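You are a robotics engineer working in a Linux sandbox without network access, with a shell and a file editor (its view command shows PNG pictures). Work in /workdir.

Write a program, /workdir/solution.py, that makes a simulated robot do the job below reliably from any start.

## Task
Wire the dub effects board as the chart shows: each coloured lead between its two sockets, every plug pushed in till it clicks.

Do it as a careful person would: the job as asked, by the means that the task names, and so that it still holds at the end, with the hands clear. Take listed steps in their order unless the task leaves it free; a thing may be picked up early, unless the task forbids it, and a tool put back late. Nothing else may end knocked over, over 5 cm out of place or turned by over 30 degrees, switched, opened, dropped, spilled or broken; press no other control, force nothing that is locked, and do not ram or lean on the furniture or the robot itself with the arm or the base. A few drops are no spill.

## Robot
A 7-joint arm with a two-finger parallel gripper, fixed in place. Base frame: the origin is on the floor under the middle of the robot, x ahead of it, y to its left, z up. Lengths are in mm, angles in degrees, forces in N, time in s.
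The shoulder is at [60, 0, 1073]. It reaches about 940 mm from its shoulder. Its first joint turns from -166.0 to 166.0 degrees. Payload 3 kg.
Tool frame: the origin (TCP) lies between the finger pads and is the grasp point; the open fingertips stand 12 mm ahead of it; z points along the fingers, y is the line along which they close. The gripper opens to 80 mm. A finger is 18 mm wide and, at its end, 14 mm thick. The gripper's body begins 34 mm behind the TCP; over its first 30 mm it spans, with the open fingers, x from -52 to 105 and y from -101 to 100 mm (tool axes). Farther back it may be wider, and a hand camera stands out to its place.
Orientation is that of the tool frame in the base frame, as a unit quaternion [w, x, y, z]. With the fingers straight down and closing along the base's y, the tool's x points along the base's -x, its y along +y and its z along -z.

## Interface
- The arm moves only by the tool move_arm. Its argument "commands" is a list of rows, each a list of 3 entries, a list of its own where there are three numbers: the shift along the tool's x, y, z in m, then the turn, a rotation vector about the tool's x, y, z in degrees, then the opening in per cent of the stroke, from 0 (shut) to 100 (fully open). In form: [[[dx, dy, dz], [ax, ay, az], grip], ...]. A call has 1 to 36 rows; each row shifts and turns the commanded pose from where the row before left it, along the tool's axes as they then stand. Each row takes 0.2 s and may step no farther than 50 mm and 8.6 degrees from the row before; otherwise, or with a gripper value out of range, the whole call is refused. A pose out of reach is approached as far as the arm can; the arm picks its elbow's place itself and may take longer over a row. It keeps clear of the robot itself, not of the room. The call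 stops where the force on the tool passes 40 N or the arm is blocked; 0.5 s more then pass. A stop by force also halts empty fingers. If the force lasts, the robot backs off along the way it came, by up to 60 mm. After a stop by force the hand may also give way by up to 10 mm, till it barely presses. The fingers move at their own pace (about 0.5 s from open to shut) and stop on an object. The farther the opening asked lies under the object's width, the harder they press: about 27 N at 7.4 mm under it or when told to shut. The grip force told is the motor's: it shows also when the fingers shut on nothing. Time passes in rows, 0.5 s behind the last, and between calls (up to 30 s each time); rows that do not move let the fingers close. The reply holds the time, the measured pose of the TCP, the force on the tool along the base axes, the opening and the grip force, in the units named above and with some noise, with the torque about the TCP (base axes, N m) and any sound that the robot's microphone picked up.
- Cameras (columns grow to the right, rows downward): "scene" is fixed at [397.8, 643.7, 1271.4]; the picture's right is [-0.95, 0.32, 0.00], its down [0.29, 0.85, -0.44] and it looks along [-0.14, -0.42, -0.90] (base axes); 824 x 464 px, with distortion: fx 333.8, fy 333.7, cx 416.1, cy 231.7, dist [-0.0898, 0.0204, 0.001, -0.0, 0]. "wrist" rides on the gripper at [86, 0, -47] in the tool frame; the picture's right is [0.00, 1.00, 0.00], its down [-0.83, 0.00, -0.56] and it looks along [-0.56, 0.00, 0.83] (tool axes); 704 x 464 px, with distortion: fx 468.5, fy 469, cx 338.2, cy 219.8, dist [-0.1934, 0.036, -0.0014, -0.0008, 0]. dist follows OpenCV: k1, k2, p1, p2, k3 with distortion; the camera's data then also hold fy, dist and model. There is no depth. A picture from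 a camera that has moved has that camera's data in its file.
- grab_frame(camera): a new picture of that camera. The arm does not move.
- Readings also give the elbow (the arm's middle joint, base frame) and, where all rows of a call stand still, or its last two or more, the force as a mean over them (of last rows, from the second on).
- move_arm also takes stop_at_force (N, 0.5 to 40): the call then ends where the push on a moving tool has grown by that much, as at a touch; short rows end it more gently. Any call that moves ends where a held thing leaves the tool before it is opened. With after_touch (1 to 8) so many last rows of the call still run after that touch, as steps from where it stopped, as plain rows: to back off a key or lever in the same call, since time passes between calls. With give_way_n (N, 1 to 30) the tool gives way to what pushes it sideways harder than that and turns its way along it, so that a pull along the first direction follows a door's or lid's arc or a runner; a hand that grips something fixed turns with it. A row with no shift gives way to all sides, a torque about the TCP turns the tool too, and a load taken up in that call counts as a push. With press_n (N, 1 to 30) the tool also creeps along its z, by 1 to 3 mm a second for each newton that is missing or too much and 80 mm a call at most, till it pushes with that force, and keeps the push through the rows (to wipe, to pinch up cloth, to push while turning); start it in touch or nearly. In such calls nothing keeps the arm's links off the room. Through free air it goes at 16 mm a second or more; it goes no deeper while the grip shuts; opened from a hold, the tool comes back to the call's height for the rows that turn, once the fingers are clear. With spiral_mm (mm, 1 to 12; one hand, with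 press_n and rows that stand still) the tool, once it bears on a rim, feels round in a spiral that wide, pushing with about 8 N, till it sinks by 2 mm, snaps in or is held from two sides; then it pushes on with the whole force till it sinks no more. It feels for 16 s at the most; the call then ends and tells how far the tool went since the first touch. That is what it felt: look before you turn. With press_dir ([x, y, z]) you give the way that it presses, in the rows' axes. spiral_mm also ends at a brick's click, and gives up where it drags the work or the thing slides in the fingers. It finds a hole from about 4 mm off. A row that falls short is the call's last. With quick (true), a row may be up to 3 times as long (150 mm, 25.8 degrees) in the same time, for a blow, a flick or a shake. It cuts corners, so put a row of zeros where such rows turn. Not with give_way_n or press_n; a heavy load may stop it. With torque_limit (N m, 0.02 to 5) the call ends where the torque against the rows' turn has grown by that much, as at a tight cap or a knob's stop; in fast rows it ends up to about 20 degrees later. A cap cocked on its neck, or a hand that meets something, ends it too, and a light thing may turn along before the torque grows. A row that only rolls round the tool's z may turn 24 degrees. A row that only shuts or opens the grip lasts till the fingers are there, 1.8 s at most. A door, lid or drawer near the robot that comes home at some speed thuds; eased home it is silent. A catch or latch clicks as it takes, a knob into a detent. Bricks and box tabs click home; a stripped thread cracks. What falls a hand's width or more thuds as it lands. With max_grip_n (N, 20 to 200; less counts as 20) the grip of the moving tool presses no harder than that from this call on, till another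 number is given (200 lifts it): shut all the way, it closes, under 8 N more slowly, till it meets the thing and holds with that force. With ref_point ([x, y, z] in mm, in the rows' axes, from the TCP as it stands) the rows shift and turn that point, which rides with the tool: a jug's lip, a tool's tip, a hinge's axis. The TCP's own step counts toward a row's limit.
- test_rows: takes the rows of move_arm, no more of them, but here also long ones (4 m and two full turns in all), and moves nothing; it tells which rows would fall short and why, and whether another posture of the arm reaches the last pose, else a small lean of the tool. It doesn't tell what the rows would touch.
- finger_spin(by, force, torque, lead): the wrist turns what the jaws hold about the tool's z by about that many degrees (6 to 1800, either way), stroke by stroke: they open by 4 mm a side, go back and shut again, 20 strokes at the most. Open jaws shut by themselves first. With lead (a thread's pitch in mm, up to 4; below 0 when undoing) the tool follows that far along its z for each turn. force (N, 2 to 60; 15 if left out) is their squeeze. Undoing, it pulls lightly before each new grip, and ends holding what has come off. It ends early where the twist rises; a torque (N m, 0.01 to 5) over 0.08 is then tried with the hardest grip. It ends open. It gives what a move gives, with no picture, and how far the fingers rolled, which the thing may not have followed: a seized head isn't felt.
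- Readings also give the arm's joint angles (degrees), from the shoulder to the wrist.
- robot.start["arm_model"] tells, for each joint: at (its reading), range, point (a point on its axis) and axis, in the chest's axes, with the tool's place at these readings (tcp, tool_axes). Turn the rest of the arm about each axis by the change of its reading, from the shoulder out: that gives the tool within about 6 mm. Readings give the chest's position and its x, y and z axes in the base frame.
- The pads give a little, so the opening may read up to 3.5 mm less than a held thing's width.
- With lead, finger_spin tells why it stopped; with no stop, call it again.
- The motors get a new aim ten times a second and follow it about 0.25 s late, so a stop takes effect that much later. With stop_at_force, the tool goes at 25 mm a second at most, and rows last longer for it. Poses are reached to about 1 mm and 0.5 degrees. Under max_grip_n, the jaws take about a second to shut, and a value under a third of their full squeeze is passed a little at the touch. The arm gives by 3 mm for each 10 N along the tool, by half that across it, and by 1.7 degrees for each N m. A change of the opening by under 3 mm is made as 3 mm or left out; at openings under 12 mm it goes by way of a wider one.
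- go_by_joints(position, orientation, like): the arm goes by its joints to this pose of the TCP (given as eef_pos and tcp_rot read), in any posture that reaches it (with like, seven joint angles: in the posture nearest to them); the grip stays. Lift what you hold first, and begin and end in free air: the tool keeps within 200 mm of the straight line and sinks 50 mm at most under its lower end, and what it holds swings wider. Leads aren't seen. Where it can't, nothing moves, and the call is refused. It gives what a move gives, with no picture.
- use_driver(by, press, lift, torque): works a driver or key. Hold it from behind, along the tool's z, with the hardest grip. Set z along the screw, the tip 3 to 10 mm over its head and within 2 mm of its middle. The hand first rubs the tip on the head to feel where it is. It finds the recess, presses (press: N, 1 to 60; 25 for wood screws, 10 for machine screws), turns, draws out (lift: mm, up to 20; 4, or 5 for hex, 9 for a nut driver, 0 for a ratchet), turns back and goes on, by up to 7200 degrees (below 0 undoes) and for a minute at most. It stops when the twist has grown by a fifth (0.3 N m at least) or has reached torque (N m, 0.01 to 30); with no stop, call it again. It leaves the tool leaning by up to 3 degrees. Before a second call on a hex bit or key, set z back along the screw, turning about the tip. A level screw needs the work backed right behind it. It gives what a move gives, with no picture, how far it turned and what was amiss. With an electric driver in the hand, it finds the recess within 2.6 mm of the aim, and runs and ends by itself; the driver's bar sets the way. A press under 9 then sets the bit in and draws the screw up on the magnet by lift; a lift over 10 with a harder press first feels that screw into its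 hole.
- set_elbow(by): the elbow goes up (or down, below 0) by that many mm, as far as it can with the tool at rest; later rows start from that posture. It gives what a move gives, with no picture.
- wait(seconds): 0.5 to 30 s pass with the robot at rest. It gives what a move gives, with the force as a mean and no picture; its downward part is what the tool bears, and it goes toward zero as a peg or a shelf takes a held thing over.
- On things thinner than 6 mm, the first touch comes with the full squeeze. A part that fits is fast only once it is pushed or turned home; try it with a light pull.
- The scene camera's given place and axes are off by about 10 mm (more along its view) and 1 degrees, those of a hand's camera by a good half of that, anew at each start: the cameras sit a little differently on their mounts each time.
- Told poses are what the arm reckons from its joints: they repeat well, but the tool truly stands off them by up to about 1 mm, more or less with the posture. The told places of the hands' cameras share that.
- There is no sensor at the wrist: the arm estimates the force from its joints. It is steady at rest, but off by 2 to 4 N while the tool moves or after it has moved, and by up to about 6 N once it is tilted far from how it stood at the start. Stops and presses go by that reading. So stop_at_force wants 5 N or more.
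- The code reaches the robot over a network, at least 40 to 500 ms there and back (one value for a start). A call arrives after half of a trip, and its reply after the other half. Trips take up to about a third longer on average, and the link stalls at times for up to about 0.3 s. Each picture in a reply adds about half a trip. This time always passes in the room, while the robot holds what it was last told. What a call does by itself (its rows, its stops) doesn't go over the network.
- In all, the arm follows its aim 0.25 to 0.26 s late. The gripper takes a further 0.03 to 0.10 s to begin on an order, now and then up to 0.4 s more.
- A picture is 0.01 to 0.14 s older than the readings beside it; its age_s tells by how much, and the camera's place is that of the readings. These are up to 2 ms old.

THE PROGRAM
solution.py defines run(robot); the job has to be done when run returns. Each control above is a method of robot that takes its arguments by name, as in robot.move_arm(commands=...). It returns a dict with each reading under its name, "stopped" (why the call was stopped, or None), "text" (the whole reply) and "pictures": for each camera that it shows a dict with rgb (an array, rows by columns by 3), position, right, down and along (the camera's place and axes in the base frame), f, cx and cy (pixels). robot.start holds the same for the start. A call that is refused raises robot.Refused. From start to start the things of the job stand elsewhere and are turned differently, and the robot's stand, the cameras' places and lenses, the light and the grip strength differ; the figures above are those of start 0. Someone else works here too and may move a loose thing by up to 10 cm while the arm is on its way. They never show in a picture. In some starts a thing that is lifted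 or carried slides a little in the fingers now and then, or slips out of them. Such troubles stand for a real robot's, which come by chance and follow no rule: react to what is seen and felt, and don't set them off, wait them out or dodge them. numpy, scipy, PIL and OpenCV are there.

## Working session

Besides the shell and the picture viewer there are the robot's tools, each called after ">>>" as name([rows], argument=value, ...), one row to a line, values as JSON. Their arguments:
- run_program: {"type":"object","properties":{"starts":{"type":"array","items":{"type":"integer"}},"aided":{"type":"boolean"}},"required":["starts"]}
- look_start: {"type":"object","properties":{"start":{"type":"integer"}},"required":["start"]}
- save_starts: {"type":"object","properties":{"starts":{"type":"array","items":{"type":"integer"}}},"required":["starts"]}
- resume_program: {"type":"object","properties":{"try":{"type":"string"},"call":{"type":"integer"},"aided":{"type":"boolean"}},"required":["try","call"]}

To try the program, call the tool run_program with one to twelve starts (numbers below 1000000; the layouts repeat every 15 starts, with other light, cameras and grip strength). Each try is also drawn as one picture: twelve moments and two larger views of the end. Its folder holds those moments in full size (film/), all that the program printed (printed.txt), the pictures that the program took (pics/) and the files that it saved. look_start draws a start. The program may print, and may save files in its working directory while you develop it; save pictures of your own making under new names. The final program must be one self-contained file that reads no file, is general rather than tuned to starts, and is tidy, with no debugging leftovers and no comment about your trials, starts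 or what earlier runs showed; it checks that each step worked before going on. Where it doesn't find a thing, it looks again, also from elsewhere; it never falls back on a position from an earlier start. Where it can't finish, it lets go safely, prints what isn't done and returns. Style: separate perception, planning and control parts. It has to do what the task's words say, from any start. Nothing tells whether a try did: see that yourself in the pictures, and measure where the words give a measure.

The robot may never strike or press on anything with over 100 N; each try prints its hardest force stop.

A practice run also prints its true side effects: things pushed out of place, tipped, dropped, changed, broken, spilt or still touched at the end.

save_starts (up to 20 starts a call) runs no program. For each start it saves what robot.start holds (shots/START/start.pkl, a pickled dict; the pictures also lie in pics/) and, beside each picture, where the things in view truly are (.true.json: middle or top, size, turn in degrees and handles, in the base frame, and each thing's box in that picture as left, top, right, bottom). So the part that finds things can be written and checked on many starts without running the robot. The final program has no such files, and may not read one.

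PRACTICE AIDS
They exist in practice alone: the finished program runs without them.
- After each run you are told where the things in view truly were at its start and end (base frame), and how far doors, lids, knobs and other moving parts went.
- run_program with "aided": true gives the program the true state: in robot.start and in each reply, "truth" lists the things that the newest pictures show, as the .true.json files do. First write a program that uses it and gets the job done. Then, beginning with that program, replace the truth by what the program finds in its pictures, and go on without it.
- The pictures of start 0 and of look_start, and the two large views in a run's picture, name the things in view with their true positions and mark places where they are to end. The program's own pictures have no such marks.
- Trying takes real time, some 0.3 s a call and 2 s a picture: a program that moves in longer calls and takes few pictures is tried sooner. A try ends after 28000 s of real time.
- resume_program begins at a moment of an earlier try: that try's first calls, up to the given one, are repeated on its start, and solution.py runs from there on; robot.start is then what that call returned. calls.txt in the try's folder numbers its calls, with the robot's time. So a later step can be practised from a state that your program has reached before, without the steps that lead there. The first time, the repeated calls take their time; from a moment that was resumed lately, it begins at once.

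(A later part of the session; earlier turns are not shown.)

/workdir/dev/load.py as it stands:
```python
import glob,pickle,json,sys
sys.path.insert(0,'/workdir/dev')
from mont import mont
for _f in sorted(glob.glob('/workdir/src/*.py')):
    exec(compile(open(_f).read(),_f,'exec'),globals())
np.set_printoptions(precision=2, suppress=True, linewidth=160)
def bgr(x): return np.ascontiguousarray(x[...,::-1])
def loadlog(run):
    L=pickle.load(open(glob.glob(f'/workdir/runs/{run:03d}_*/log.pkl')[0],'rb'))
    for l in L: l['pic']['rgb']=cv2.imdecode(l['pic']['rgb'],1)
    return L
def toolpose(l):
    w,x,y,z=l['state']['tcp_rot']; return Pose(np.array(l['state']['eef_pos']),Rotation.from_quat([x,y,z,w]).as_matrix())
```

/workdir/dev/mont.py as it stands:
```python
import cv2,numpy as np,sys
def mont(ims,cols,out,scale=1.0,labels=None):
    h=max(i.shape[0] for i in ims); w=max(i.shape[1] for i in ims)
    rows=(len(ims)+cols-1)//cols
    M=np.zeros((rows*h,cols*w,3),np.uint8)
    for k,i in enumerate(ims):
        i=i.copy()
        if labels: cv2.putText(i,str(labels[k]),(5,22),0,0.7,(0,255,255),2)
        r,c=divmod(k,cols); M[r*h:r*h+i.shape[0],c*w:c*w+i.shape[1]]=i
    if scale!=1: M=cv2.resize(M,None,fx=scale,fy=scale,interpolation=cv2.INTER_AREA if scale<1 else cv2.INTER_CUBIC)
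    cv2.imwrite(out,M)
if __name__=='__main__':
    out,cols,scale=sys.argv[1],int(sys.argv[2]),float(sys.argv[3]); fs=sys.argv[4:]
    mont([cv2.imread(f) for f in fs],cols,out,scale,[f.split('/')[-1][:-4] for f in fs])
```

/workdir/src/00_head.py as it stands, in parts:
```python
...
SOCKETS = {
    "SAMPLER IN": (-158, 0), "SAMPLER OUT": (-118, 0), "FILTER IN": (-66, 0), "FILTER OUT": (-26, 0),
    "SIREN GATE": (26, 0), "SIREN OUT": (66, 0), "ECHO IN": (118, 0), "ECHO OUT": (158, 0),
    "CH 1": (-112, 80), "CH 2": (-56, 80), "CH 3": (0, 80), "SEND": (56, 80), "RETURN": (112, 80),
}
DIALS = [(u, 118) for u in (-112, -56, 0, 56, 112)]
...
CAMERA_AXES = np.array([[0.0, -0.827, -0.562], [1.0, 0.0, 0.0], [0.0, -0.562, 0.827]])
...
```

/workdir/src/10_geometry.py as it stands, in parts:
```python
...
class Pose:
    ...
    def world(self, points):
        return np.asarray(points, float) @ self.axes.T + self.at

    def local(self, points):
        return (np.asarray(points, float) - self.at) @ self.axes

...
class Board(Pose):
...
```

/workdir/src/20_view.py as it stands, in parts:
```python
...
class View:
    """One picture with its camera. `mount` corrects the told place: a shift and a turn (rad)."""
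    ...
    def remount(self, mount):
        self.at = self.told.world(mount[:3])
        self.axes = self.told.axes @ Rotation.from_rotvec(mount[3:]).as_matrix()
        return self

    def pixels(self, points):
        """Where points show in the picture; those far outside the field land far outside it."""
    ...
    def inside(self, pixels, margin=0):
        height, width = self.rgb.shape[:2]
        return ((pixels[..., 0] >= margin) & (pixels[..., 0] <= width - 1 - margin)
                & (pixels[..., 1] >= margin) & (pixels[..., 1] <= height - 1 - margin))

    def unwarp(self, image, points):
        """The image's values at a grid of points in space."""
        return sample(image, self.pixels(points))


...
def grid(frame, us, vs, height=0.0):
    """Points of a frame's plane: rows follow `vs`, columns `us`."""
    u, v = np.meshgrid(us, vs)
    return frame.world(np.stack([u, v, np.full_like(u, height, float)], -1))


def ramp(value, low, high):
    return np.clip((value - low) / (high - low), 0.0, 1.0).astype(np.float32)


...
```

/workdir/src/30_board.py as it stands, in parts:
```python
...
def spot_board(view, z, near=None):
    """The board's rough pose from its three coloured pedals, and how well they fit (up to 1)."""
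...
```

>>> run_program(starts=[19,20,27,33,7,10,8,2,21,14], aided=true)

```text
start 19: the program ran to its end; ended at 29 s after 22 calls; force stops 0; side effects: none; picture: runs/008_start19/film.png
truly, at the start (base frame, mm): green patch lead middle [231.0, 803.0, 733.0]; green plug middle [116.0, 781.0, 737.0], turned -69.0 degrees; green plug middle [130.0, 744.0, 737.0], turned -69.0 degrees; white patch lead middle [202.0, 690.0, 733.0]; white plug middle [94.0, 646.0, 737.0], turned -58.0 degrees; white plug middle [115.0, 612.0, 737.0], turned -58.0 degrees; red patch lead middle [310.0, 653.0, 733.0]; red plug middle [208.0, 595.0, 737.0], turned -51.0 degrees; red plug middle [233.0, 564.0, 737.0], turned -52.0 degrees; blue patch lead middle [656.0, 334.0, 733.0]; blue plug middle [566.0, 258.0, 737.0], turned -40.0 degrees; blue plug middle [596.0, 232.0, 737.0], turned -40.0 degrees; yellow patch lead middle [733.0, 254.0, 733.0]; yellow plug middle [642.0, 180.0, 737.0], turned -41.0 degrees; yellow plug middle [672.0, 154.0, 737.0], turned -41.0 degrees
truly, at the end (base frame, mm): green patch lead middle [231.0, 803.0, 733.0]; green plug middle [116.0, 781.0, 737.0], turned -69.0 degrees; green plug middle [130.0, 744.0, 737.0], turned -69.0 degrees; white patch lead middle [202.0, 690.0, 733.0]; white plug middle [94.0, 646.0, 737.0], turned -58.0 degrees; white plug middle [115.0, 612.0, 737.0], turned -58.0 degrees; red patch lead middle [310.0, 653.0, 733.0]; red plug middle [208.0, 595.0, 737.0], turned -51.0 degrees; red plug middle [233.0, 564.0, 737.0], turned -52.0 degrees; blue patch lead middle [656.0, 334.0, 733.0]; blue plug middle [566.0, 258.0, 737.0], turned -40.0 degrees; blue plug middle [596.0, 232.0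, 737.0], turned -40.0 degrees; yellow patch lead middle [733.0, 254.0, 733.0]; yellow plug middle [642.0, 180.0, 737.0], turned -41.0 degrees; yellow plug middle [672.0, 154.0, 737.0], turned -41.0 degrees
board True [-0.72 -0.5  -0.04] [ 0.17  0.21 -0.04] [37.8, 4.2, 13.0, 116.9, 0.4, 73.7, 4.8]
[404.38 431.27 770.  ] 315.0 0.7946005463600159
board True [-0.79 -0.19 -1.06] [-0.   -0.18  0.09] [41.2, 40.5, 11.8, 80.4, -4.3, 87.7, 8.2]
board True [-0.58 -0.28  0.18] [-0.15 -0.18  0.14] [30.6, 12.7, 22.3, 124.4, -7.1, 44.1, -42.6]
board True [-0.47  0.13  0.82] [-0.13  0.12  0.03] [33.2, 1.5, 18.5, 147.7, -7.5, 16.9, 13.5]
board True [-0.08 -0.07  0.68] [-0.34  0.03 -0.1 ] [35.7, 11.9, 14.8, 124.7, -4.5, 44.1, 63.5]
leads True [-1.3  -0.46  0.96] [-0.12  0.17 -0.04] [13.2, 9.3, 4.1, 112.6, -4.6, 69.4, -15.6]
leads True [-0.92  0.26  0.5 ] [ 0.   -0.11  0.04] [18.2, 6.8, 6.0, 132.8, -1.0, 40.5, 19.8]
chart True [-0.81 -0.11  0.81] [-0.05 -0.24  0.14] [30.8, 2.1, 18.9, 135.6, -16.0, 11.1, 19.3]
leads True [-0.26  0.12  0.24] [0.08 0.14 0.1 ] [55.3, 23.1, 33.0, 94.8, -6.1, 75.7, 34.2]
leads True [-0.25 -0.32  0.5 ] [0.25 0.07 0.06] [44.9, 17.6, 33.4, 121.0, -13.2, 44.8, 1.3]
leads True [-0.75  0.33  0.  ] [-0.36 -0.06  0.03] [66.7, 32.5, 27.8, 97.8, -18.2, 54.4, 46.6]

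start 20: the program ran to its end; ended at 33 s after 22 calls; force stops 0; side effects: none; picture: runs/008_start20/film.png
truly, at the start (base frame, mm): green patch lead middle [250.0, 745.0, 733.0]; green plug middle [134.0, 725.0, 737.0], turned -70.0 degrees; green plug middle [148.0, 688.0, 737.0], turned -70.0 degrees; white patch lead middle [191.0, 599.0, 733.0]; white plug middle [94.0, 533.0, 737.0], turned -46.0 degrees; white plug middle [122.0, 504.0, 737.0], turned -46.0 degrees; red patch lead middle [306.0, 509.0, 733.0]; red plug middle [203.0, 457.0, 737.0], turned -56.0 degrees; red plug middle [225.0, 424.0, 737.0], turned -56.0 degrees; blue patch lead middle [637.0, 168.0, 733.0]; blue plug middle [530.0, 121.0, 737.0], turned -56.0 degrees; blue plug middle [553.0, 88.0, 737.0], turned -56.0 degrees; yellow patch lead middle [717.0, 137.0, 733.0]; yellow plug middle [661.0, 33.0, 737.0], turned -18.0 degrees; yellow plug middle [699.0, 21.0, 737.0], turned -18.0 degrees
truly, at the end (base frame, mm): green patch lead middle [250.0, 745.0, 733.0]; green plug middle [134.0, 725.0, 737.0], turned -70.0 degrees; green plug middle [148.0, 688.0, 737.0], turned -70.0 degrees; white patch lead middle [191.0, 599.0, 733.0]; white plug middle [94.0, 533.0, 737.0], turned -46.0 degrees; white plug middle [122.0, 504.0, 737.0], turned -46.0 degrees; red patch lead middle [306.0, 509.0, 733.0]; red plug middle [203.0, 457.0, 737.0], turned -56.0 degrees; red plug middle [225.0, 424.0, 737.0], turned -56.0 degrees; blue patch lead middle [637.0, 168.0, 733.0]; blue plug middle [530.0, 121.0, 737.0], turned -56.0 degrees; blue plug middle [553.0, 88.0, 737.0], turned -56.0 degrees; yellow patch lead middle [717.0, 137.0, 733.0]; yellow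 plug middle [661.0, 33.0, 737.0], turned -18.0 degrees; yellow plug middle [699.0, 21.0, 737.0], turned -18.0 degrees
board True [ 0.2  -0.22  0.16] [-0.09  0.23 -0.07] [32.9, 0.0, 9.8, 122.0, -1.0, 72.8, -2.9]
[442.38 331.49 770.  ] 315.0 0.8198766708374023
board True [-0.09 -0.01  0.44] [-0.06  0.02 -0.03] [34.4, 31.6, 9.0, 94.7, -5.6, 82.2, 0.4]
board True [-0.27 -0.6  -0.02] [-0.22 -0.26 -0.02] [25.1, 4.9, 17.1, 134.3, -2.6, 40.9, -55.9]
board True [-0.27 -0.39  0.92] [-0.1   0.02 -0.08] [23.6, -5.4, 18.0, 156.1, 8.9, 15.2, -11.5]
board True [-0.18  0.21  0.58] [-0.09  0.24  0.13] [19.7, 5.3, 20.1, 133.9, -3.1, 41.1, 52.0]
leads True [-0.5  -0.68  0.76] [ 0.06 -0.02  0.02] [0.6, 12.2, 6.6, 108.8, -7.4, 69.9, -24.5]
leads True [-0.22  0.14  1.1 ] [ 0.   -0.11 -0.07] [4.8, 7.5, 7.6, 131.7, -1.5, 40.9, 8.5]
chart True [-0.41  0.28  1.01] [-0.35  0.13  0.12] [21.9, -5.3, 21.2, 144.5, 15.9, 8.7, -16.5]
leads True [-0.26 -0.3   1.14] [-0.12  0.04  0.08] [34.2, 5.6, 45.4, 116.8, 0.9, 70.1, 24.4]
leads True [-0.05 -0.14  0.6 ] [-0.09 -0.24  0.06] [28.5, 3.3, 41.9, 138.5, -3.6, 39.3, -11.9]
leads True [-0.74 -0.19  1.  ] [-0.1  -0.05  0.03] [47.5, 18.2, 40.4, 121.9, -16.6, 45.4, 43.3]

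start 27: the program ran to its end; ended at 33 s after 22 calls; force stops 0; side effects: none; picture: runs/008_start27/film.png
truly, at the start (base frame, mm): green patch lead middle [214.0, 741.0, 733.0]; green plug middle [111.0, 684.0, 737.0], turned -51.0 degrees; green plug middle [136.0, 653.0, 737.0], turned -51.0 degrees; white patch lead middle [299.0, 740.0, 733.0]; white plug middle [207.0, 667.0, 737.0], turned -42.0 degrees; white plug middle [236.0, 641.0, 737.0], turned -42.0 degrees; red patch lead middle [327.0, 606.0, 733.0]; red plug middle [222.0, 555.0, 737.0], turned -54.0 degrees; red plug middle [245.0, 523.0, 737.0], turned -54.0 degrees; blue patch lead middle [750.0, 291.0, 733.0]; blue plug middle [635.0, 265.0, 737.0], turned -67.0 degrees; blue plug middle [651.0, 228.0, 737.0], turned -67.0 degrees; yellow patch lead middle [840.0, 214.0, 733.0]; yellow plug middle [724.0, 195.0, 737.0], turned -71.0 degrees; yellow plug middle [737.0, 157.0, 737.0], turned -71.0 degrees
truly, at the end (base frame, mm): green patch lead middle [214.0, 741.0, 733.0]; green plug middle [111.0, 684.0, 737.0], turned -51.0 degrees; green plug middle [136.0, 653.0, 737.0], turned -51.0 degrees; white patch lead middle [299.0, 740.0, 733.0]; white plug middle [207.0, 667.0, 737.0], turned -42.0 degrees; white plug middle [236.0, 641.0, 737.0], turned -42.0 degrees; red patch lead middle [327.0, 606.0, 733.0]; red plug middle [222.0, 555.0, 737.0], turned -54.0 degrees; red plug middle [245.0, 523.0, 737.0], turned -54.0 degrees; blue patch lead middle [750.0, 291.0, 733.0]; blue plug middle [635.0, 265.0, 737.0], turned -67.0 degrees; blue plug middle [651.0, 228.0, 737.0], turned -67.0 degrees; yellow patch lead middle [840.0, 214.0, 733.0];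 yellow plug middle [724.0, 195.0, 737.0], turned -71.0 degrees; yellow plug middle [737.0, 157.0, 737.0], turned -71.0 degrees
board True [-0.1   0.26 -0.64] [0.09 0.06 0.1 ] [27.1, 18.0, 22.3, 99.5, -6.0, 78.7, 5.1]
[474.58 439.7  770.  ] 315.0 0.6400063037872314
board True [-0.    0.19  0.14] [-0.21  0.2  -0.22] [36.5, 54.8, 17.9, 56.3, -12.2, 98.5, 7.1]
board True [ 0.12 -0.3  -0.32] [-0.16 -0.01 -0.1 ] [18.0, 22.6, 31.6, 112.8, -15.7, 48.6, -41.8]
board True [-0.28 -0.49  0.32] [-0.04 -0.09  0.02] [22.1, 9.5, 23.7, 137.6, -11.2, 20.1, 10.1]
board True [ 0.11  0.   -0.02] [-0.25 -0.21 -0.21] [30.9, 20.2, 15.6, 112.7, -7.2, 48.2, 60.6]
leads True [-0.41 -0.59  0.36] [-0.07  0.06 -0.14] [6.7, 21.9, 10.9, 95.0, -8.0, 75.0, -14.8]
leads True [-0.13 -0.57  0.2 ] [ 0.22  0.12 -0.19] [12.2, 16.9, 10.0, 118.5, -3.8, 44.8, 19.7]
chart True [-0.12 -0.03  0.01] [-0.05 -0.24  0.14] [25.0, 10.7, 20.7, 125.1, -14.7, 13.4, 12.5]
leads True [0.03 0.29 0.44] [-0.15 -0.13 -0.13] [50.0, 27.9, 34.1, 88.3, -10.0, 79.3, 30.3]
leads True [0.25 0.16 0.5 ] [-0.09 -0.24  0.06] [38.0, 22.9, 35.0, 114.3, -17.6, 48.3, -2.2]
leads True [-0.25  0.01  0.2 ] [ 0.   -0.26  0.03] [60.0, 34.9, 29.4, 94.7, -19.6, 55.9, 41.2]

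start 33: the program ran to its end; ended at 26 s after 22 calls; force stops 0; side effects: none; picture: runs/008_start33/film.png
truly, at the start (base frame, mm): green patch lead middle [121.0, 745.0, 733.0]; green plug middle [64.0, 643.0, 737.0], turned -19.0 degrees; green plug middle [102.0, 630.0, 737.0], turned -19.0 degrees; white patch lead middle [242.0, 632.0, 733.0]; white plug middle [146.0, 565.0, 737.0], turned -45.0 degrees; white plug middle [174.0, 537.0, 737.0], turned -45.0 degrees; red patch lead middle [375.0, 609.0, 733.0]; red plug middle [276.0, 546.0, 737.0], turned -47.0 degrees; red plug middle [303.0, 516.0, 737.0], turned -47.0 degrees; blue patch lead middle [716.0, 232.0, 733.0]; blue plug middle [619.0, 165.0, 737.0], turned -45.0 degrees; blue plug middle [647.0, 137.0, 737.0], turned -45.0 degrees; yellow patch lead middle [746.0, 49.0, 733.0]; yellow plug middle [629.0, 36.0, 737.0], turned -74.0 degrees; yellow plug middle [640.0, -2.0, 737.0], turned -74.0 degrees
truly, at the end (base frame, mm): green patch lead middle [121.0, 745.0, 733.0]; green plug middle [64.0, 643.0, 737.0], turned -19.0 degrees; green plug middle [102.0, 630.0, 737.0], turned -19.0 degrees; white patch lead middle [242.0, 632.0, 733.0]; white plug middle [146.0, 565.0, 737.0], turned -45.0 degrees; white plug middle [174.0, 537.0, 737.0], turned -45.0 degrees; red patch lead middle [375.0, 609.0, 733.0]; red plug middle [276.0, 546.0, 737.0], turned -47.0 degrees; red plug middle [303.0, 516.0, 737.0], turned -47.0 degrees; blue patch lead middle [716.0, 232.0, 733.0]; blue plug middle [619.0, 165.0, 737.0], turned -45.0 degrees; blue plug middle [647.0, 137.0, 737.0], turned -45.0 degrees; yellow patch lead middle [746.0, 49.0, 733.0]; yellow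 plug middle [629.0, 36.0, 737.0], turned -74.0 degrees; yellow plug middle [640.0, -2.0, 737.0], turned -74.0 degrees
board True [ 0.41 -0.67  0.36] [ 0.17 -0.15  0.12] [60.9, -3.1, -21.0, 125.4, -2.6, 72.5, -4.9]
[433.95 323.86 770.  ] 314.0 0.6311903595924377
board True [ 0.09 -0.32 -0.66] [ 0.1  -0.33 -0.11] [59.6, 31.5, -21.1, 97.4, 8.5, 81.6, -8.7]
board True [-0.15 -0.33 -0.32] [-0.22 -0.26 -0.24] [57.8, 3.3, -15.6, 136.5, 1.0, 40.3, -57.3]
board True [-0.12 -0.29  0.32] [0.01 0.12 0.14] [52.2, -6.9, -12.5, 158.3, -1.6, 14.4, -3.0]
board True [ 0.11 -0.46  0.28] [-0.11  0.01 -0.25] [47.7, 3.4, -8.0, 136.1, 0.6, 40.6, 50.4]
leads True [-1.16 -0.19  0.56] [-0.07  0.09 -0.09] [31.9, 10.8, -27.3, 112.4, -1.0, 68.3, -28.9]
leads True [-0.55 -0.3   0.1 ] [-0.23 -0.01 -0.1 ] [36.8, 6.0, -25.1, 134.6, 3.7, 40.1, 5.0]
chart True [-0.52  0.55  0.41] [-0.01 -0.09 -0.04] [50.8, -6.9, -9.5, 146.9, 2.8, 8.0, -5.5]
leads True [0.2  0.27 0.44] [-0.07 -0.01  0.05] [66.4, 3.6, 12.7, 117.5, 4.4, 70.0, 23.2]
leads True [ 0.48 -0.32  0.2 ] [ 0.    0.   -0.08] [61.0, 1.6, 10.0, 139.7, -0.4, 38.7, -12.6]
leads True [-0.1   1.24 -0.1 ] [-0.25 -0.26  0.16] [75.7, 14.3, 11.8, 122.3, -4.2, 44.0, 36.0]

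start 7: the program ran to its end; ended at 26 s after 22 calls; force stops 0; side effects: none; picture: runs/008_start7/film.png
truly, at the start (base frame, mm): green patch lead middle [208.0, 739.0, 735.0]; green plug middle [100.0, 694.0, 737.0], turned -57.0 degrees; green plug middle [121.0, 659.0, 738.0], turned -55.0 degrees; white patch lead middle [194.0, 692.0, 733.0]; white plug middle [126.0, 595.0, 737.0], turned -26.0 degrees; white plug middle [163.0, 580.0, 737.0], turned -24.0 degrees; red patch lead middle [315.0, 620.0, 733.0]; red plug middle [233.0, 537.0, 737.0], turned -34.0 degrees; red plug middle [266.0, 514.0, 737.0], turned -34.0 degrees; blue patch lead middle [654.0, 246.0, 733.0]; blue plug middle [546.0, 200.0, 737.0], turned -57.0 degrees; blue plug middle [568.0, 167.0, 737.0], turned -57.0 degrees; yellow patch lead middle [830.0, 191.0, 733.0]; yellow plug middle [720.0, 150.0, 737.0], turned -60.0 degrees; yellow plug middle [740.0, 115.0, 737.0], turned -60.0 degrees
truly, at the end (base frame, mm): green patch lead middle [208.0, 739.0, 735.0]; green plug middle [100.0, 694.0, 737.0], turned -57.0 degrees; green plug middle [121.0, 659.0, 738.0], turned -55.0 degrees; white patch lead middle [194.0, 692.0, 733.0]; white plug middle [126.0, 595.0, 737.0], turned -26.0 degrees; white plug middle [163.0, 580.0, 737.0], turned -24.0 degrees; red patch lead middle [315.0, 620.0, 733.0]; red plug middle [233.0, 537.0, 737.0], turned -34.0 degrees; red plug middle [266.0, 514.0, 737.0], turned -34.0 degrees; blue patch lead middle [654.0, 246.0, 733.0]; blue plug middle [546.0, 200.0, 737.0], turned -57.0 degrees; blue plug middle [568.0, 167.0, 737.0], turned -57.0 degrees; yellow patch lead middle [830.0, 191.0, 733.0]; yellow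 plug middle [720.0, 150.0, 737.0], turned -60.0 degrees; yellow plug middle [740.0, 115.0, 737.0], turned -60.0 degrees
board True [ 0.19  0.01 -0.44] [ 0.03 -0.09  0.1 ] [63.9, 10.6, -18.6, 109.0, 3.3, 76.1, -2.1]
[439.08 398.97 770.  ] 315.0 0.7524853348731995
board True [-0.2   0.12 -0.16] [ 0.03 -0.02  0.21] [57.4, 40.8, -15.1, 80.4, 9.1, 88.3, -4.4]
board True [-0.48 -0.17  0.18] [-0.31 -0.19 -0.02] [55.3, 11.5, -7.8, 125.1, 1.8, 43.5, -53.5]
board True [-0.47  0.44  0.52] [-0.13  0.12  0.03] [57.3, 1.3, -10.6, 148.2, -1.0, 16.3, 2.7]
board True [-0.38  0.24 -0.22] [-0.24 -0.09  0.02] [61.8, 12.0, -16.6, 124.8, 4.9, 44.1, 52.0]
leads True [-1.01 -0.05  0.56] [ 0.13  0.13 -0.01] [38.5, 15.2, -27.4, 106.7, 2.4, 70.9, -24.8]
leads True [-1.53 -0.03  0.6 ] [-0.12  0.22 -0.19] [45.3, 10.5, -25.9, 129.0, 6.7, 41.4, 10.0]
chart True [-0.21  0.6   0.11] [-0.06  0.13  0.19] [56.7, 1.9, -10.5, 136.5, -2.8, 9.6, 3.8]
leads True [-0.86  0.43  0.34] [-0.37  0.03 -0.05] [76.8, 15.4, 3.5, 101.5, 4.1, 74.1, 23.9]
leads True [-0.05 -0.01  0.7 ] [0.09 0.24 0.06] [69.6, 11.5, 3.6, 126.1, -0.9, 42.3, -11.3]
leads True [-0.15  0.34  0.5 ] [ 0.05 -0.1  -0.23] [85.1, 24.2, 2.6, 106.8, -1.4, 49.2, 33.7]

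start 10: the program ran to its end; ended at 32 s after 22 calls; force stops 0; side effects: none; picture: runs/008_start10/film.png
truly, at the start (base frame, mm): green patch lead middle [172.0, 778.0, 733.0]; green plug middle [62.0, 737.0, 737.0], turned -60.0 degrees; green plug middle [82.0, 703.0, 737.0], turned -59.0 degrees; white patch lead middle [310.0, 739.0, 736.0]; white plug middle [192.0, 744.0, 737.0], turned -83.0 degrees; white plug middle [199.0, 702.0, 737.0], turned -82.0 degrees; red patch lead middle [313.0, 767.0, 739.0]; red plug middle [246.0, 678.0, 737.0], turned 139.0 degrees; red plug middle [276.0, 657.0, 737.0], turned 164.0 degrees; blue patch lead middle [748.0, 382.0, 733.0]; blue plug middle [643.0, 331.0, 737.0], turned -54.0 degrees; blue plug middle [667.0, 298.0, 737.0], turned -54.0 degrees; yellow patch lead middle [707.0, 251.0, 733.0]; yellow plug middle [618.0, 175.0, 737.0], turned -40.0 degrees; yellow plug middle [649.0, 149.0, 737.0], turned -40.0 degrees
truly, at the end (base frame, mm): green patch lead middle [172.0, 778.0, 733.0]; green plug middle [62.0, 737.0, 737.0], turned -60.0 degrees; green plug middle [82.0, 703.0, 737.0], turned -59.0 degrees; white patch lead middle [310.0, 739.0, 736.0]; white plug middle [192.0, 744.0, 737.0], turned -83.0 degrees; white plug middle [199.0, 702.0, 737.0], turned -82.0 degrees; red patch lead middle [313.0, 767.0, 739.0]; red plug middle [246.0, 678.0, 737.0], turned 139.0 degrees; red plug middle [276.0, 657.0, 737.0], turned 164.0 degrees; blue patch lead middle [748.0, 382.0, 733.0]; blue plug middle [643.0, 331.0, 737.0], turned -54.0 degrees; blue plug middle [667.0, 298.0, 737.0], turned -54.0 degrees; yellow patch lead middle [707.0, 251.0, 733.0]; yellow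 plug middle [618.0, 175.0, 737.0], turned -40.0 degrees; yellow plug middle [649.0, 149.0, 737.0], turned -40.0 degrees
board True [-0.21 -0.23 -0.24] [ 0.    0.02 -0.06] [34.3, 17.6, 16.2, 99.2, -3.8, 78.9, 5.7]
[446.05 467.73 770.  ] 315.0 0.7768277525901794
board True [-0.17  0.35 -0.16] [-0.08  0.2   0.29] [41.7, 54.8, 13.9, 55.6, -7.8, 98.3, 8.2]
board True [-0.45 -0.34  0.08] [-0.31 -0.19 -0.1 ] [27.0, 21.9, 26.0, 112.2, -13.0, 48.6, -39.8]
board True [-0.35  0.27  0.62] [ 0.   -0.2   0.02] [32.6, 9.5, 17.8, 136.9, -11.5, 20.7, 15.0]
board True [-0.56 -0.23 -0.52] [ 0.1  -0.12 -0.1 ] [38.9, 20.0, 11.1, 112.9, -4.9, 47.6, 62.8]
leads True [-0.18 -0.22 -0.04] [-0.04  0.06 -0.39] [14.0, 18.4, 5.9, 100.0, -5.2, 73.4, -12.9]
leads True [-1.1 -0.1  0.6] [-0.12  0.22 -0.19] [20.2, 14.4, 5.7, 121.9, -2.2, 43.7, 22.5]
chart True [-0.39  0.24  0.41] [-0.03  0.17 -0.08] [34.2, 10.6, 15.0, 124.6, -18.8, 13.7, 20.2]
leads True [-0.04  0.26  0.14] [ 0.01 -0.18 -0.12] [59.0, 31.3, 28.0, 81.5, -8.1, 81.2, 31.9]
leads True [-0.02  0.42 -0.1 ] [ 0.23 -0.25  0.22] [47.1, 24.8, 29.4, 110.0, -15.5, 49.4, -0.7]
leads True [-0.72  0.27  0.3 ] [-0.2  -0.11  0.13] [68.2, 38.4, 24.0, 87.1, -17.4, 58.4, 41.7]

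start 8: the program ran to its end; ended at 32 s after 22 calls; force stops 0; side effects: none; picture: runs/008_start8/film.png
truly, at the start (base frame, mm): green patch lead middle [304.0, 772.0, 733.0]; green plug middle [203.0, 714.0, 737.0], turned -50.0 degrees; green plug middle [228.0, 683.0, 737.0], turned -50.0 degrees; white patch lead middle [354.0, 668.0, 734.0]; white plug middle [253.0, 610.0, 737.0], turned -49.0 degrees; white plug middle [278.0, 576.0, 738.0], turned -50.0 degrees; red patch lead middle [345.0, 618.0, 735.0]; red plug middle [297.0, 510.0, 737.0], turned -14.0 degrees; red plug middle [338.0, 501.0, 737.0], turned -12.0 degrees; blue patch lead middle [739.0, 279.0, 738.0]; blue plug middle [679.0, 180.0, 737.0], turned -22.0 degrees; blue plug middle [716.0, 165.0, 737.0], turned -22.0 degrees; yellow patch lead middle [761.0, 138.0, 733.0]; yellow plug middle [711.0, 32.0, 737.0], turned -15.0 degrees; yellow plug middle [750.0, 21.0, 737.0], turned -15.0 degrees
truly, at the end (base frame, mm): green patch lead middle [304.0, 772.0, 733.0]; green plug middle [203.0, 714.0, 737.0], turned -50.0 degrees; green plug middle [228.0, 683.0, 737.0], turned -50.0 degrees; white patch lead middle [354.0, 668.0, 734.0]; white plug middle [253.0, 610.0, 737.0], turned -49.0 degrees; white plug middle [278.0, 576.0, 738.0], turned -50.0 degrees; red patch lead middle [345.0, 618.0, 735.0]; red plug middle [297.0, 510.0, 737.0], turned -14.0 degrees; red plug middle [338.0, 501.0, 737.0], turned -12.0 degrees; blue patch lead middle [739.0, 279.0, 738.0]; blue plug middle [679.0, 180.0, 737.0], turned -22.0 degrees; blue plug middle [716.0, 165.0, 737.0], turned -22.0 degrees; yellow patch lead middle [761.0, 138.0, 733.0]; yellow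 plug middle [711.0, 32.0, 737.0], turned -15.0 degrees; yellow plug middle [750.0, 21.0, 737.0], turned -15.0 degrees
board True [-0.09 -0.04 -0.34] [ 0.25  0.   -0.02] [36.9, 9.6, -0.4, 109.6, -2.2, 75.6, -8.6]
[518.21 319.48 770.  ] 315.0 0.7915349006652832
board True [ 0.37 -0.39 -0.56] [-0.16 -0.02 -0.06] [37.3, 41.1, -0.1, 78.4, -3.6, 88.3, -6.8]
board True [ 0.29  0.02 -0.32] [ 0.01 -0.16  0.14] [26.6, 12.6, 9.6, 123.6, -3.3, 44.1, -61.8]
board True [-0.   -0.07  0.42] [-0.14  0.12 -0.07] [27.0, 2.6, 6.9, 146.2, 7.5, 17.5, -17.9]
board True [ 0.39  0.02 -0.32] [-0.23  0.02  0.13] [32.0, 13.0, 1.9, 122.7, -0.8, 44.4, 44.4]
leads True [-0.54 -0.27 -0.14] [-0.   -0.16 -0.13] [11.1, 25.7, -7.2, 89.3, -3.1, 75.7, -29.5]
leads True [-0.36 -0.55  0.2 ] [ 0.12 -0.22 -0.19] [16.9, 18.2, -7.5, 116.2, 3.4, 45.9, 2.5]
chart True [-0.14 -0.51  0.51] [-0.33 -0.07 -0.15] [26.3, 3.0, 10.6, 134.2, 17.9, 11.8, -24.6]
leads True [0.01 0.01 0.44] [ 0.32 -0.01 -0.24] [43.2, 6.3, 28.2, 114.7, 0.7, 71.2, 16.6]
leads True [ 0.22 -0.22  0.1 ] [ 0.16 -0.01  0.06] [36.7, 5.9, 25.2, 134.7, -3.6, 40.1, -20.6]
leads True [0.02 0.53 0.  ] [ 0.16 -0.3  -0.23] [51.8, 15.5, 27.8, 122.7, -9.9, 44.2, 31.1]

start 2: the program ran to its end; ended at 34 s after 22 calls; force stops 0; side effects: none; picture: runs/008_start2/film.png
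truly, at the start (base frame, mm): green patch lead middle [262.0, 743.0, 733.0]; green plug middle [145.0, 736.0, 737.0], turned -77.0 degrees; green plug middle [155.0, 697.0, 737.0], turned -77.0 degrees; white patch lead middle [262.0, 575.0, 736.0]; white plug middle [149.0, 547.0, 737.0], turned -67.0 degrees; white plug middle [162.0, 515.0, 737.0], turned -67.0 degrees; red patch lead middle [316.0, 542.0, 736.0]; red plug middle [238.0, 481.0, 737.0], turned -63.0 degrees; red plug middle [257.0, 443.0, 737.0], turned -61.0 degrees; blue patch lead middle [665.0, 143.0, 733.0]; blue plug middle [551.0, 117.0, 737.0], turned -67.0 degrees; blue plug middle [567.0, 80.0, 737.0], turned -67.0 degrees; yellow patch lead middle [813.0, 191.0, 733.0]; yellow plug middle [721.0, 119.0, 737.0], turned -42.0 degrees; yellow plug middle [751.0, 92.0, 737.0], turned -42.0 degrees
truly, at the end (base frame, mm): green patch lead middle [262.0, 743.0, 733.0]; green plug middle [145.0, 736.0, 737.0], turned -77.0 degrees; green plug middle [155.0, 697.0, 737.0], turned -77.0 degrees; white patch lead middle [262.0, 575.0, 736.0]; white plug middle [149.0, 547.0, 737.0], turned -67.0 degrees; white plug middle [162.0, 515.0, 737.0], turned -67.0 degrees; red patch lead middle [316.0, 542.0, 736.0]; red plug middle [238.0, 481.0, 737.0], turned -63.0 degrees; red plug middle [257.0, 443.0, 737.0], turned -61.0 degrees; blue patch lead middle [665.0, 143.0, 733.0]; blue plug middle [551.0, 117.0, 737.0], turned -67.0 degrees; blue plug middle [567.0, 80.0, 737.0], turned -67.0 degrees; yellow patch lead middle [813.0, 191.0, 733.0]; yellow plug middle [721.0, 119.0, 737.0], turned -42.0 degrees; yellow plug middle [751.0, 92.0, 737.0], turned -42.0 degrees
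board True [-0.17 -0.97 -0.34] [ 0.01 -0.09  0.2 ] [54.5, 1.0, -13.0, 120.8, -0.9, 73.2, -4.4]
[447.39 330.97 770.  ] 315.0 0.8198136687278748
board True [-0.4  -1.09 -1.26] [ 0.15  0.13 -0.02] [53.9, 32.7, -14.9, 94.0, 5.5, 82.2, -7.7]
board True [ 0.12 -0.37 -0.12] [-0.15 -0.18 -0.02] [50.2, 5.3, -8.4, 133.6, 0.8, 41.1, -58.8]
board True [-0.48 -0.86  0.22] [ 0.03 -0.05 -0.24] [47.0, -4.7, -7.2, 155.7, 2.7, 15.1, -7.6]
board True [-0.29  0.13 -0.12] [-0.22  0.13  0.02] [44.1, 5.6, -4.6, 133.2, 0.3, 41.3, 49.3]
leads True [-0.71 -0.76  0.06] [ 0.12  0.23 -0.23] [26.1, 13.8, -20.9, 107.9, -0.9, 69.6, -29.0]
leads True [-0.43 -0.84  0.2 ] [ 0.    0.   -0.07] [31.4, 8.6, -19.4, 130.8, 4.3, 41.1, 4.2]
chart True [-0.22 -0.4   0.11] [ 0.04 -0.06 -0.15] [45.8, -4.5, -4.1, 144.1, 9.5, 8.7, -12.2]
leads True [ 0.13 -0.08  0.54] [-0.08  0.03 -0.28] [57.4, 4.5, 21.0, 116.6, 3.4, 70.3, 22.3]
leads True [ 0.14 -0.52  1.  ] [ 0.16 -0.01  0.06] [51.8, 2.6, 18.0, 138.4, -1.2, 39.1, -14.3]
leads True [ 0.05 -0.46  0.2 ] [-0.1  -0.31  0.03] [70.2, 14.6, 16.5, 122.3, -5.8, 44.2, 35.2]

start 21: the program ran to its end; ended at 34 s after 22 calls; force stops 0; side effects: none; picture: runs/008_start21/film.png
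truly, at the start (base frame, mm): green patch lead middle [178.0, 743.0, 733.0]; green plug middle [84.0, 674.0, 737.0], turned -44.0 degrees; green plug middle [113.0, 646.0, 737.0], turned -44.0 degrees; white patch lead middle [226.0, 537.0, 733.0]; white plug middle [113.0, 515.0, 737.0], turned -65.0 degrees; white plug middle [126.0, 473.0, 737.0], turned -70.0 degrees; red patch lead middle [289.0, 533.0, 736.0]; red plug middle [206.0, 451.0, 737.0], turned -39.0 degrees; red plug middle [231.0, 432.0, 737.0], turned -39.0 degrees; blue patch lead middle [666.0, 252.0, 733.0]; blue plug middle [594.0, 158.0, 737.0], turned -15.0 degrees; blue plug middle [632.0, 148.0, 737.0], turned -15.0 degrees; yellow patch lead middle [641.0, 78.0, 733.0]; yellow plug middle [597.0, -32.0, 737.0], turned -9.0 degrees; yellow plug middle [636.0, -38.0, 737.0], turned -9.0 degrees
truly, at the end (base frame, mm): green patch lead middle [178.0, 743.0, 733.0]; green plug middle [84.0, 674.0, 737.0], turned -44.0 degrees; green plug middle [113.0, 646.0, 737.0], turned -44.0 degrees; white patch lead middle [226.0, 537.0, 733.0]; white plug middle [113.0, 515.0, 737.0], turned -65.0 degrees; white plug middle [126.0, 473.0, 737.0], turned -70.0 degrees; red patch lead middle [289.0, 533.0, 736.0]; red plug middle [206.0, 451.0, 737.0], turned -39.0 degrees; red plug middle [231.0, 432.0, 737.0], turned -39.0 degrees; blue patch lead middle [666.0, 252.0, 733.0]; blue plug middle [594.0, 158.0, 737.0], turned -15.0 degrees; blue plug middle [632.0, 148.0, 737.0], turned -15.0 degrees; yellow patch lead middle [641.0, 78.0, 733.0]; yellow plug middle [597.0, -32.0, 737.0], turned -9.0 degrees; yellow plug middle [636.0, -38.0, 737.0], turned -9.0 degrees
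board True [ 0.11 -0.34  0.06] [ 0.    0.02 -0.06] [59.0, -9.4, -18.0, 132.3, -4.2, 71.6, -2.4]
[403.65 284.34 770.  ] 315.0 0.7748162150382996
board True [ 0.24 -0.35 -0.36] [ 0.16 -0.13 -0.13] [59.8, 23.0, -20.5, 110.3, 5.2, 76.2, -8.6]
board True [ 0.06 -0.24  0.18] [ 0.01 -0.16 -0.1 ] [58.3, -4.4, -17.4, 145.7, -2.2, 38.6, -57.2]
board True [ 0.26 -0.43  0.22] [-0.14  0.12 -0.07] [48.5, -14.9, -11.9, 166.8, -4.9, 13.9, -3.6]
board True [ 0.05 -0.53 -0.22] [-0.45  0.15 -0.1 ] [40.0, -3.9, -1.7, 145.3, -0.8, 38.8, 49.0]
leads True [-0.47 -0.73  0.46] [-0.03 -0.05 -0.25] [22.0, 5.5, -20.0, 118.4, -5.1, 66.6, -30.4]
leads True [-0.69 -0.71  1.  ] [-0.01  0.23 -0.3 ] [24.8, 0.5, -17.1, 141.1, 0.3, 38.3, 2.9]
chart True [ 0.02 -0.27  0.01] [-0.05 -0.24  0.14] [48.0, -15.1, -7.9, 155.5, 4.8, 7.8, -9.8]
leads True [-0.13 -0.44  0.44] [ 0.05 -0.27 -0.01] [57.7, -5.1, 23.5, 127.3, 7.9, 68.7, 22.3]
leads True [-0.32 -0.28  1.  ] [ 0.16 -0.01  0.22] [55.1, -6.6, 18.5, 149.3, 3.8, 37.1, -14.7]
leads True [0.89 0.17 0.7 ] [ 0.   -0.26 -0.23] [62.8, 8.0, 27.9, 132.2, -5.4, 41.1, 39.8]

start 14: the program ran to its end; ended at 31 s after 22 calls; force stops 0; side effects: none; picture: runs/008_start14/film.png
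truly, at the start (base frame, mm): green patch lead middle [245.0, 705.0, 733.0]; green plug middle [173.0, 613.0, 737.0], turned -28.0 degrees; green plug middle [208.0, 594.0, 737.0], turned -28.0 degrees; white patch lead middle [331.0, 604.0, 733.0]; white plug middle [232.0, 541.0, 737.0], turned -47.0 degrees; white plug middle [259.0, 511.0, 737.0], turned -47.0 degrees; red patch lead middle [421.0, 598.0, 733.0]; red plug middle [328.0, 526.0, 737.0], turned -42.0 degrees; red plug middle [358.0, 499.0, 737.0], turned -42.0 degrees; blue patch lead middle [696.0, 204.0, 733.0]; blue plug middle [604.0, 128.0, 737.0], turned -35.0 degrees; blue plug middle [636.0, 106.0, 737.0], turned -35.0 degrees; yellow patch lead middle [766.0, 111.0, 733.0]; yellow plug middle [700.0, 14.0, 737.0], turned -24.0 degrees; yellow plug middle [737.0, -3.0, 737.0], turned -24.0 degrees
truly, at the end (base frame, mm): green patch lead middle [245.0, 705.0, 733.0]; green plug middle [173.0, 613.0, 737.0], turned -28.0 degrees; green plug middle [208.0, 594.0, 737.0], turned -28.0 degrees; white patch lead middle [331.0, 604.0, 733.0]; white plug middle [232.0, 541.0, 737.0], turned -47.0 degrees; white plug middle [259.0, 511.0, 737.0], turned -47.0 degrees; red patch lead middle [421.0, 598.0, 733.0]; red plug middle [328.0, 526.0, 737.0], turned -42.0 degrees; red plug middle [358.0, 499.0, 737.0], turned -42.0 degrees; blue patch lead middle [696.0, 204.0, 733.0]; blue plug middle [604.0, 128.0, 737.0], turned -35.0 degrees; blue plug middle [636.0, 106.0, 737.0], turned -35.0 degrees; yellow patch lead middle [766.0, 111.0, 733.0]; yellow plug middle [700.0, 14.0, 737.0], turned -24.0 degrees; yellow plug middle [737.0, -3.0, 737.0], turned -24.0 degrees
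board True [ 0.68 -0.54 -0.14] [ 0.15 -0.04 -0.04] [50.5, 9.1, -14.8, 110.7, -0.3, 75.4, -10.3]
[504.84 322.95 770.  ] 315.0 0.729396641254425
board True [-0.55 -0.17 -0.56] [-0.09  0.15 -0.08] [48.9, 39.9, -14.4, 81.8, 4.8, 86.8, -10.8]
board True [ 0.37 -0.26  0.28] [-0.15 -0.18  0.14] [43.4, 11.1, -6.4, 125.5, 1.5, 43.4, -63.9]
board True [-0.03  0.15  0.32] [0.02 0.06 0.01] [43.8, 1.3, -8.5, 147.9, 8.6, 17.1, -17.5]
board True [0.16 0.65 0.18] [0.02 0.23 0.02] [50.4, 12.0, -15.6, 124.8, 4.5, 43.6, 42.0]
leads True [-0.56 -0.34  0.46] [ 0.1   0.24 -0.01] [22.6, 24.1, -20.3, 93.3, 2.1, 74.1, -32.5]
leads True [-0.48  0.08  0.9 ] [ 0.1   0.23 -0.19] [32.1, 17.3, -22.6, 119.2, 9.5, 45.0, -1.1]
chart True [-0.07 -0.48  0.41] [-0.15 -0.24 -0.2 ] [43.1, 1.7, -5.1, 135.8, 18.8, 11.5, -24.1]
leads True [-0.22  0.24  0.54] [ 0.07  0.25 -0.32] [57.6, 5.5, 14.9, 115.1, 2.3, 70.9, 16.9]
leads True [0.29 0.4  0.7 ] [ 0.07 -0.25  0.06] [51.3, 5.0, 12.2, 135.2, -1.6, 40.1, -20.3]
leads True [0.1  0.05 0.3 ] [ 0.21 -0.15  0.13] [68.9, 14.1, 11.7, 122.7, -3.7, 43.7, 28.0]
```

```bash
cd /workdir; ls runs; cat runs/007*/printed.txt
```

```text
002_start1
003_start0
004_start0
005_start0
006_start0
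008_start10
008_start14
008_start19
008_start2
008_start20
008_start21
008_start27
008_start33
008_start7
008_start8cat: 'runs/007*/printed.txt': No such file or directory
```

```bash
cd /workdir; cat >> src/30_board.py <<'EOF'

MARK_CELL = 0.4
NUT_HEIGHT = 0.6
MARKS = np.array([(u, v, NUT_HEIGHT) for u, v in SOCKETS.values()] + [(u, v, 0.0) for u, v in DIALS])


def mark_patterns():
    """Pattern and mask of a socket (a dark hole in a nut) and of a dial (a light ring)."""
    patterns = []
    for outer, inner, shade in ((5.4, 0.0, lambda r: ramp(r, 2.9, 3.9)),
                                (11.5, 6.8, lambda r: np.exp(-((r - 9.1) / 0.8) ** 2) + 0.3 * ramp(r, 9, 10))):
        steps = np.arange(-np.ceil(outer / MARK_CELL), np.ceil(outer / MARK_CELL) + 1) * MARK_CELL
        radius = np.hypot(*np.meshgrid(steps, steps))
        patterns.append((shade(radius).astype(np.float32), ((radius <= outer) & (radius >= inner)).astype(np.float32)))
    return patterns


def peak_of(surface):
    """The highest point of a surface to a fraction of a cell: (column, row), or None at its rim."""
    row, column = np.unravel_index(np.argmax(surface), surface.shape)
    if not (0 < row < surface.shape[0] - 1 and 0 < column < surface.shape[1] - 1):
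        return None
    return np.array([index + 0.5 * (a - c) / min(a - 2 * b + c, -1e-6) for index, (a, b, c) in
                     ((column, surface[row, column - 1:column + 2]), (row, surface[row - 1:row + 2, column]))])


def find_marks(view, board, common, single):
    """{mark: pixel} of the sockets and dials, `common` off as a whole and `single` off each."""
    grey = cv2.cvtColor(view.rgb, cv2.COLOR_RGB2GRAY).astype(np.float32)
    reach, patterns, matches = round((common + single) / MARK_CELL), mark_patterns(), []
    for index, (u, v, height) in enumerate(MARKS):
        pattern, mask = patterns[index >= len(SOCKETS)]
        half = reach + len(pattern) // 2
        steps = np.arange(-half, half + 1) * MARK_CELL
        patch = view.unwarp(grey, grid(board, u + steps, v + steps, height))
        match = np.nan_to_num(cv2.matchTemplate(patch, pattern, cv2.TM_CCOEFF_NORMED, mask=mask), posinf=0, neginf=0)
        matches.append(np.where(np.abs(match) > 1, 0, match))
    near = round(single / MARK_CELL)
    window = np.ones((near | 1, near | 1), np.uint8)
    votes = sum(cv2.dilate(np.maximum(match, 0) ** 4, window) for match in matches)
    votes = cv2.GaussianBlur(votes, (0, 0), near / 3)[near:2 * reach + 1 - near, near:2 * reach + 1 - near]
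    row, column = np.unravel_index(np.argmax(votes), votes.shape)
    found = {}
    for index, match in enumerate(matches):
        part = match[row:row + 2 * near + 1, column:column + 2 * near + 1]
        peak = peak_of(part)
        if peak is not None and part.max() > 0.75:
            offset = (peak + [column, row] - reach) * MARK_CELL
            pixel = view.pixels(board.world(MARKS[index] + [*offset, 0]))
            if view.inside(pixel, 15):
                found[index] = pixel
    return found


def calibrate(views, board):
    """The board's pose and the camera's true mount, fitted to the marks in several views.

    Also returns the number of views in which enough marks agree with the fit.
    """
    fit = np.r_[np.zeros(6), board.at, board.yaw]
    spread = np.array([8, 8, 8, 0.015, 0.015, 0.015])
    good_views = 0
    for common, single in ((22, 5), (6, 2.5), (0.8, 1.6)):
        seen = [(view, find_marks(view.remount(fit[:6]), Board(fit[6:9], fit[9]), common, single)) for view in views]
        seen = [(view, MARKS[list(marks)], np.array(list(marks.values()))) for view, marks in seen if len(marks) >= 4]
        if not seen:
            return board, np.zeros(6), 0

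        def misses(x):
            return [view.remount(x[:6]).pixels(Board(x[6:9], x[9]).world(marks)) - pixels for view, marks, pixels in seen]

        def residuals(x):
            return np.r_[np.concatenate(misses(x)).ravel(), 0.5 * x[:6] / spread]

        for scale in (common / 2, 0.6):
            fit = least_squares(residuals, fit, loss="soft_l1" if scale > 1 else "cauchy", f_scale=scale,
                                x_scale=np.r_[spread, 8, 8, 8, 1]).x
        good_views = sum(np.sum(np.linalg.norm(miss, axis=1) < 2.0) >= 5 for miss in misses(fit))
    for view in views:
        view.remount(fit[:6])
    return Board(fit[6:9], fit[9]), fit[:6], int(good_views)

EOF
cat > tmp/t5.py <<'EOF'
exec(open('/workdir/dev/load.py').read())
import time
def log8(s):
    L=pickle.load(open(f'runs/008_start{s}/log.pkl','rb'))
    for l in L: l['pic']['rgb']=cv2.imdecode(l['pic']['rgb'],1)
    return L
out={}; ims=[]
for s in (19,20,27,33,7,10,8,2,21,14):
    L=log8(s); V=[View(l['pic']) for l in L if l['tag']=='board']; t=time.time()
    d=pickle.load(open(f'shots/{s}/start.pkl','rb')); b,f=spot_board(View(d['pictures']['scene']),770); b,f=spot_board(V[0],770,b)
    b,m,g=calibrate(V,b); o=''
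    for v in V:
        k=find_marks(v,b,.8,1.6); e=np.array([v.pixels(b.world(MARKS[i]))-p for i,p in k.items()]); o+=f' {len(k)}:{np.sqrt((e**2).mean()):.2f}'
    print(s,b.at,round(b.yaw,2),m[:3],np.degrees(m[3:]),g,o,round(time.time()-t,1))
    out[s]=(b.at,b.yaw,m); ims.append(bgr([l for l in L if l['tag']=='chart'][0]['pic']['rgb']))
pickle.dump(out,open('tmp/cal8.pkl','wb')); mont(ims,4,'tmp/a.png',0.6)
A=[]
for l in L:
    p=toolpose(l); v=View(l['pic']); A.append(np.r_[p.local(v.at),np.degrees(Rotation.from_matrix(CAMERA_AXES.T@p.axes.T@v.axes).as_rotvec())])
print(np.mean(A,0),np.std(A,0))
EOF
python3 tmp/t5.py
```

```text
19 [404.22 432.5  769.78] 315.02 [-1.72  0.74  8.08] [ 0.2   0.38 -0.05] 5  16:0.13 14:0.56 12:0.24 15:0.24 13:0.26 1.6
20 [439.42 326.35 769.94] 314.92 [-0.81 -3.97 -1.12] [ 0.16  0.25 -0.08] 5  17:0.17 18:0.53 13:0.24 15:0.42 12:0.22 1.4
27 [475.62 433.01 770.43] 314.85 [-1.64 -3.03 -5.1 ] [-0.07 -0.42  0.4 ] 5  18:0.14 13:0.46 14:0.24 17:0.26 15:0.25 1.4
33 [439.47 326.83 769.85] 314.99 [-2.37  2.19 -3.74] [-0.78  0.32 -0.5 ] 5  18:0.12 13:0.32 12:0.19 18:0.36 13:0.25 1.4
7 [440.09 397.21 770.1 ] 314.87 [  3.2    3.93 -11.2 ] [ 0.05 -0.39  0.34] 5  16:0.09 16:0.52 13:0.15 13:0.38 13:0.22 1.3
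10 [439.8  467.65 768.62] 315.2 [ 1.93 -1.03  7.39] [ 0.67  0.41 -0.16] 5  16:0.11 18:0.33 13:0.20 13:0.56 13:0.17 1.4
8 [511.11 327.05 769.74] 315.09 [ 6.24  1.6  11.39] [0.28 0.32 0.24] 5  17:0.11 15:0.44 14:0.21 14:0.12 14:0.22 1.3
2 [440.56 326.89 770.56] 314.96 [  2.92 -10.06   5.85] [-0.18 -0.37 -0.59] 5  18:0.11 15:0.39 11:0.19 16:0.39 14:0.27 1.3
21 [404.29 291.27 769.74] 315.07 [ 0.93  4.84 15.1 ] [ 0.51  0.38 -0.31] 5  16:0.11 14:0.57 13:0.17 16:0.23 12:0.24 2.0
14 [510.9  326.64 770.62] 314.99 [-0.2   5.53  0.72] [-0.31 -0.22 -0.14] 5  18:0.11 14:0.34 13:0.20 16:0.17 13:0.23 3.4
[ 85.94  -0.09 -47.35  -0.     0.03   0.03] [0.23 0.37 0.11 0.07 0.04 0.05]
```

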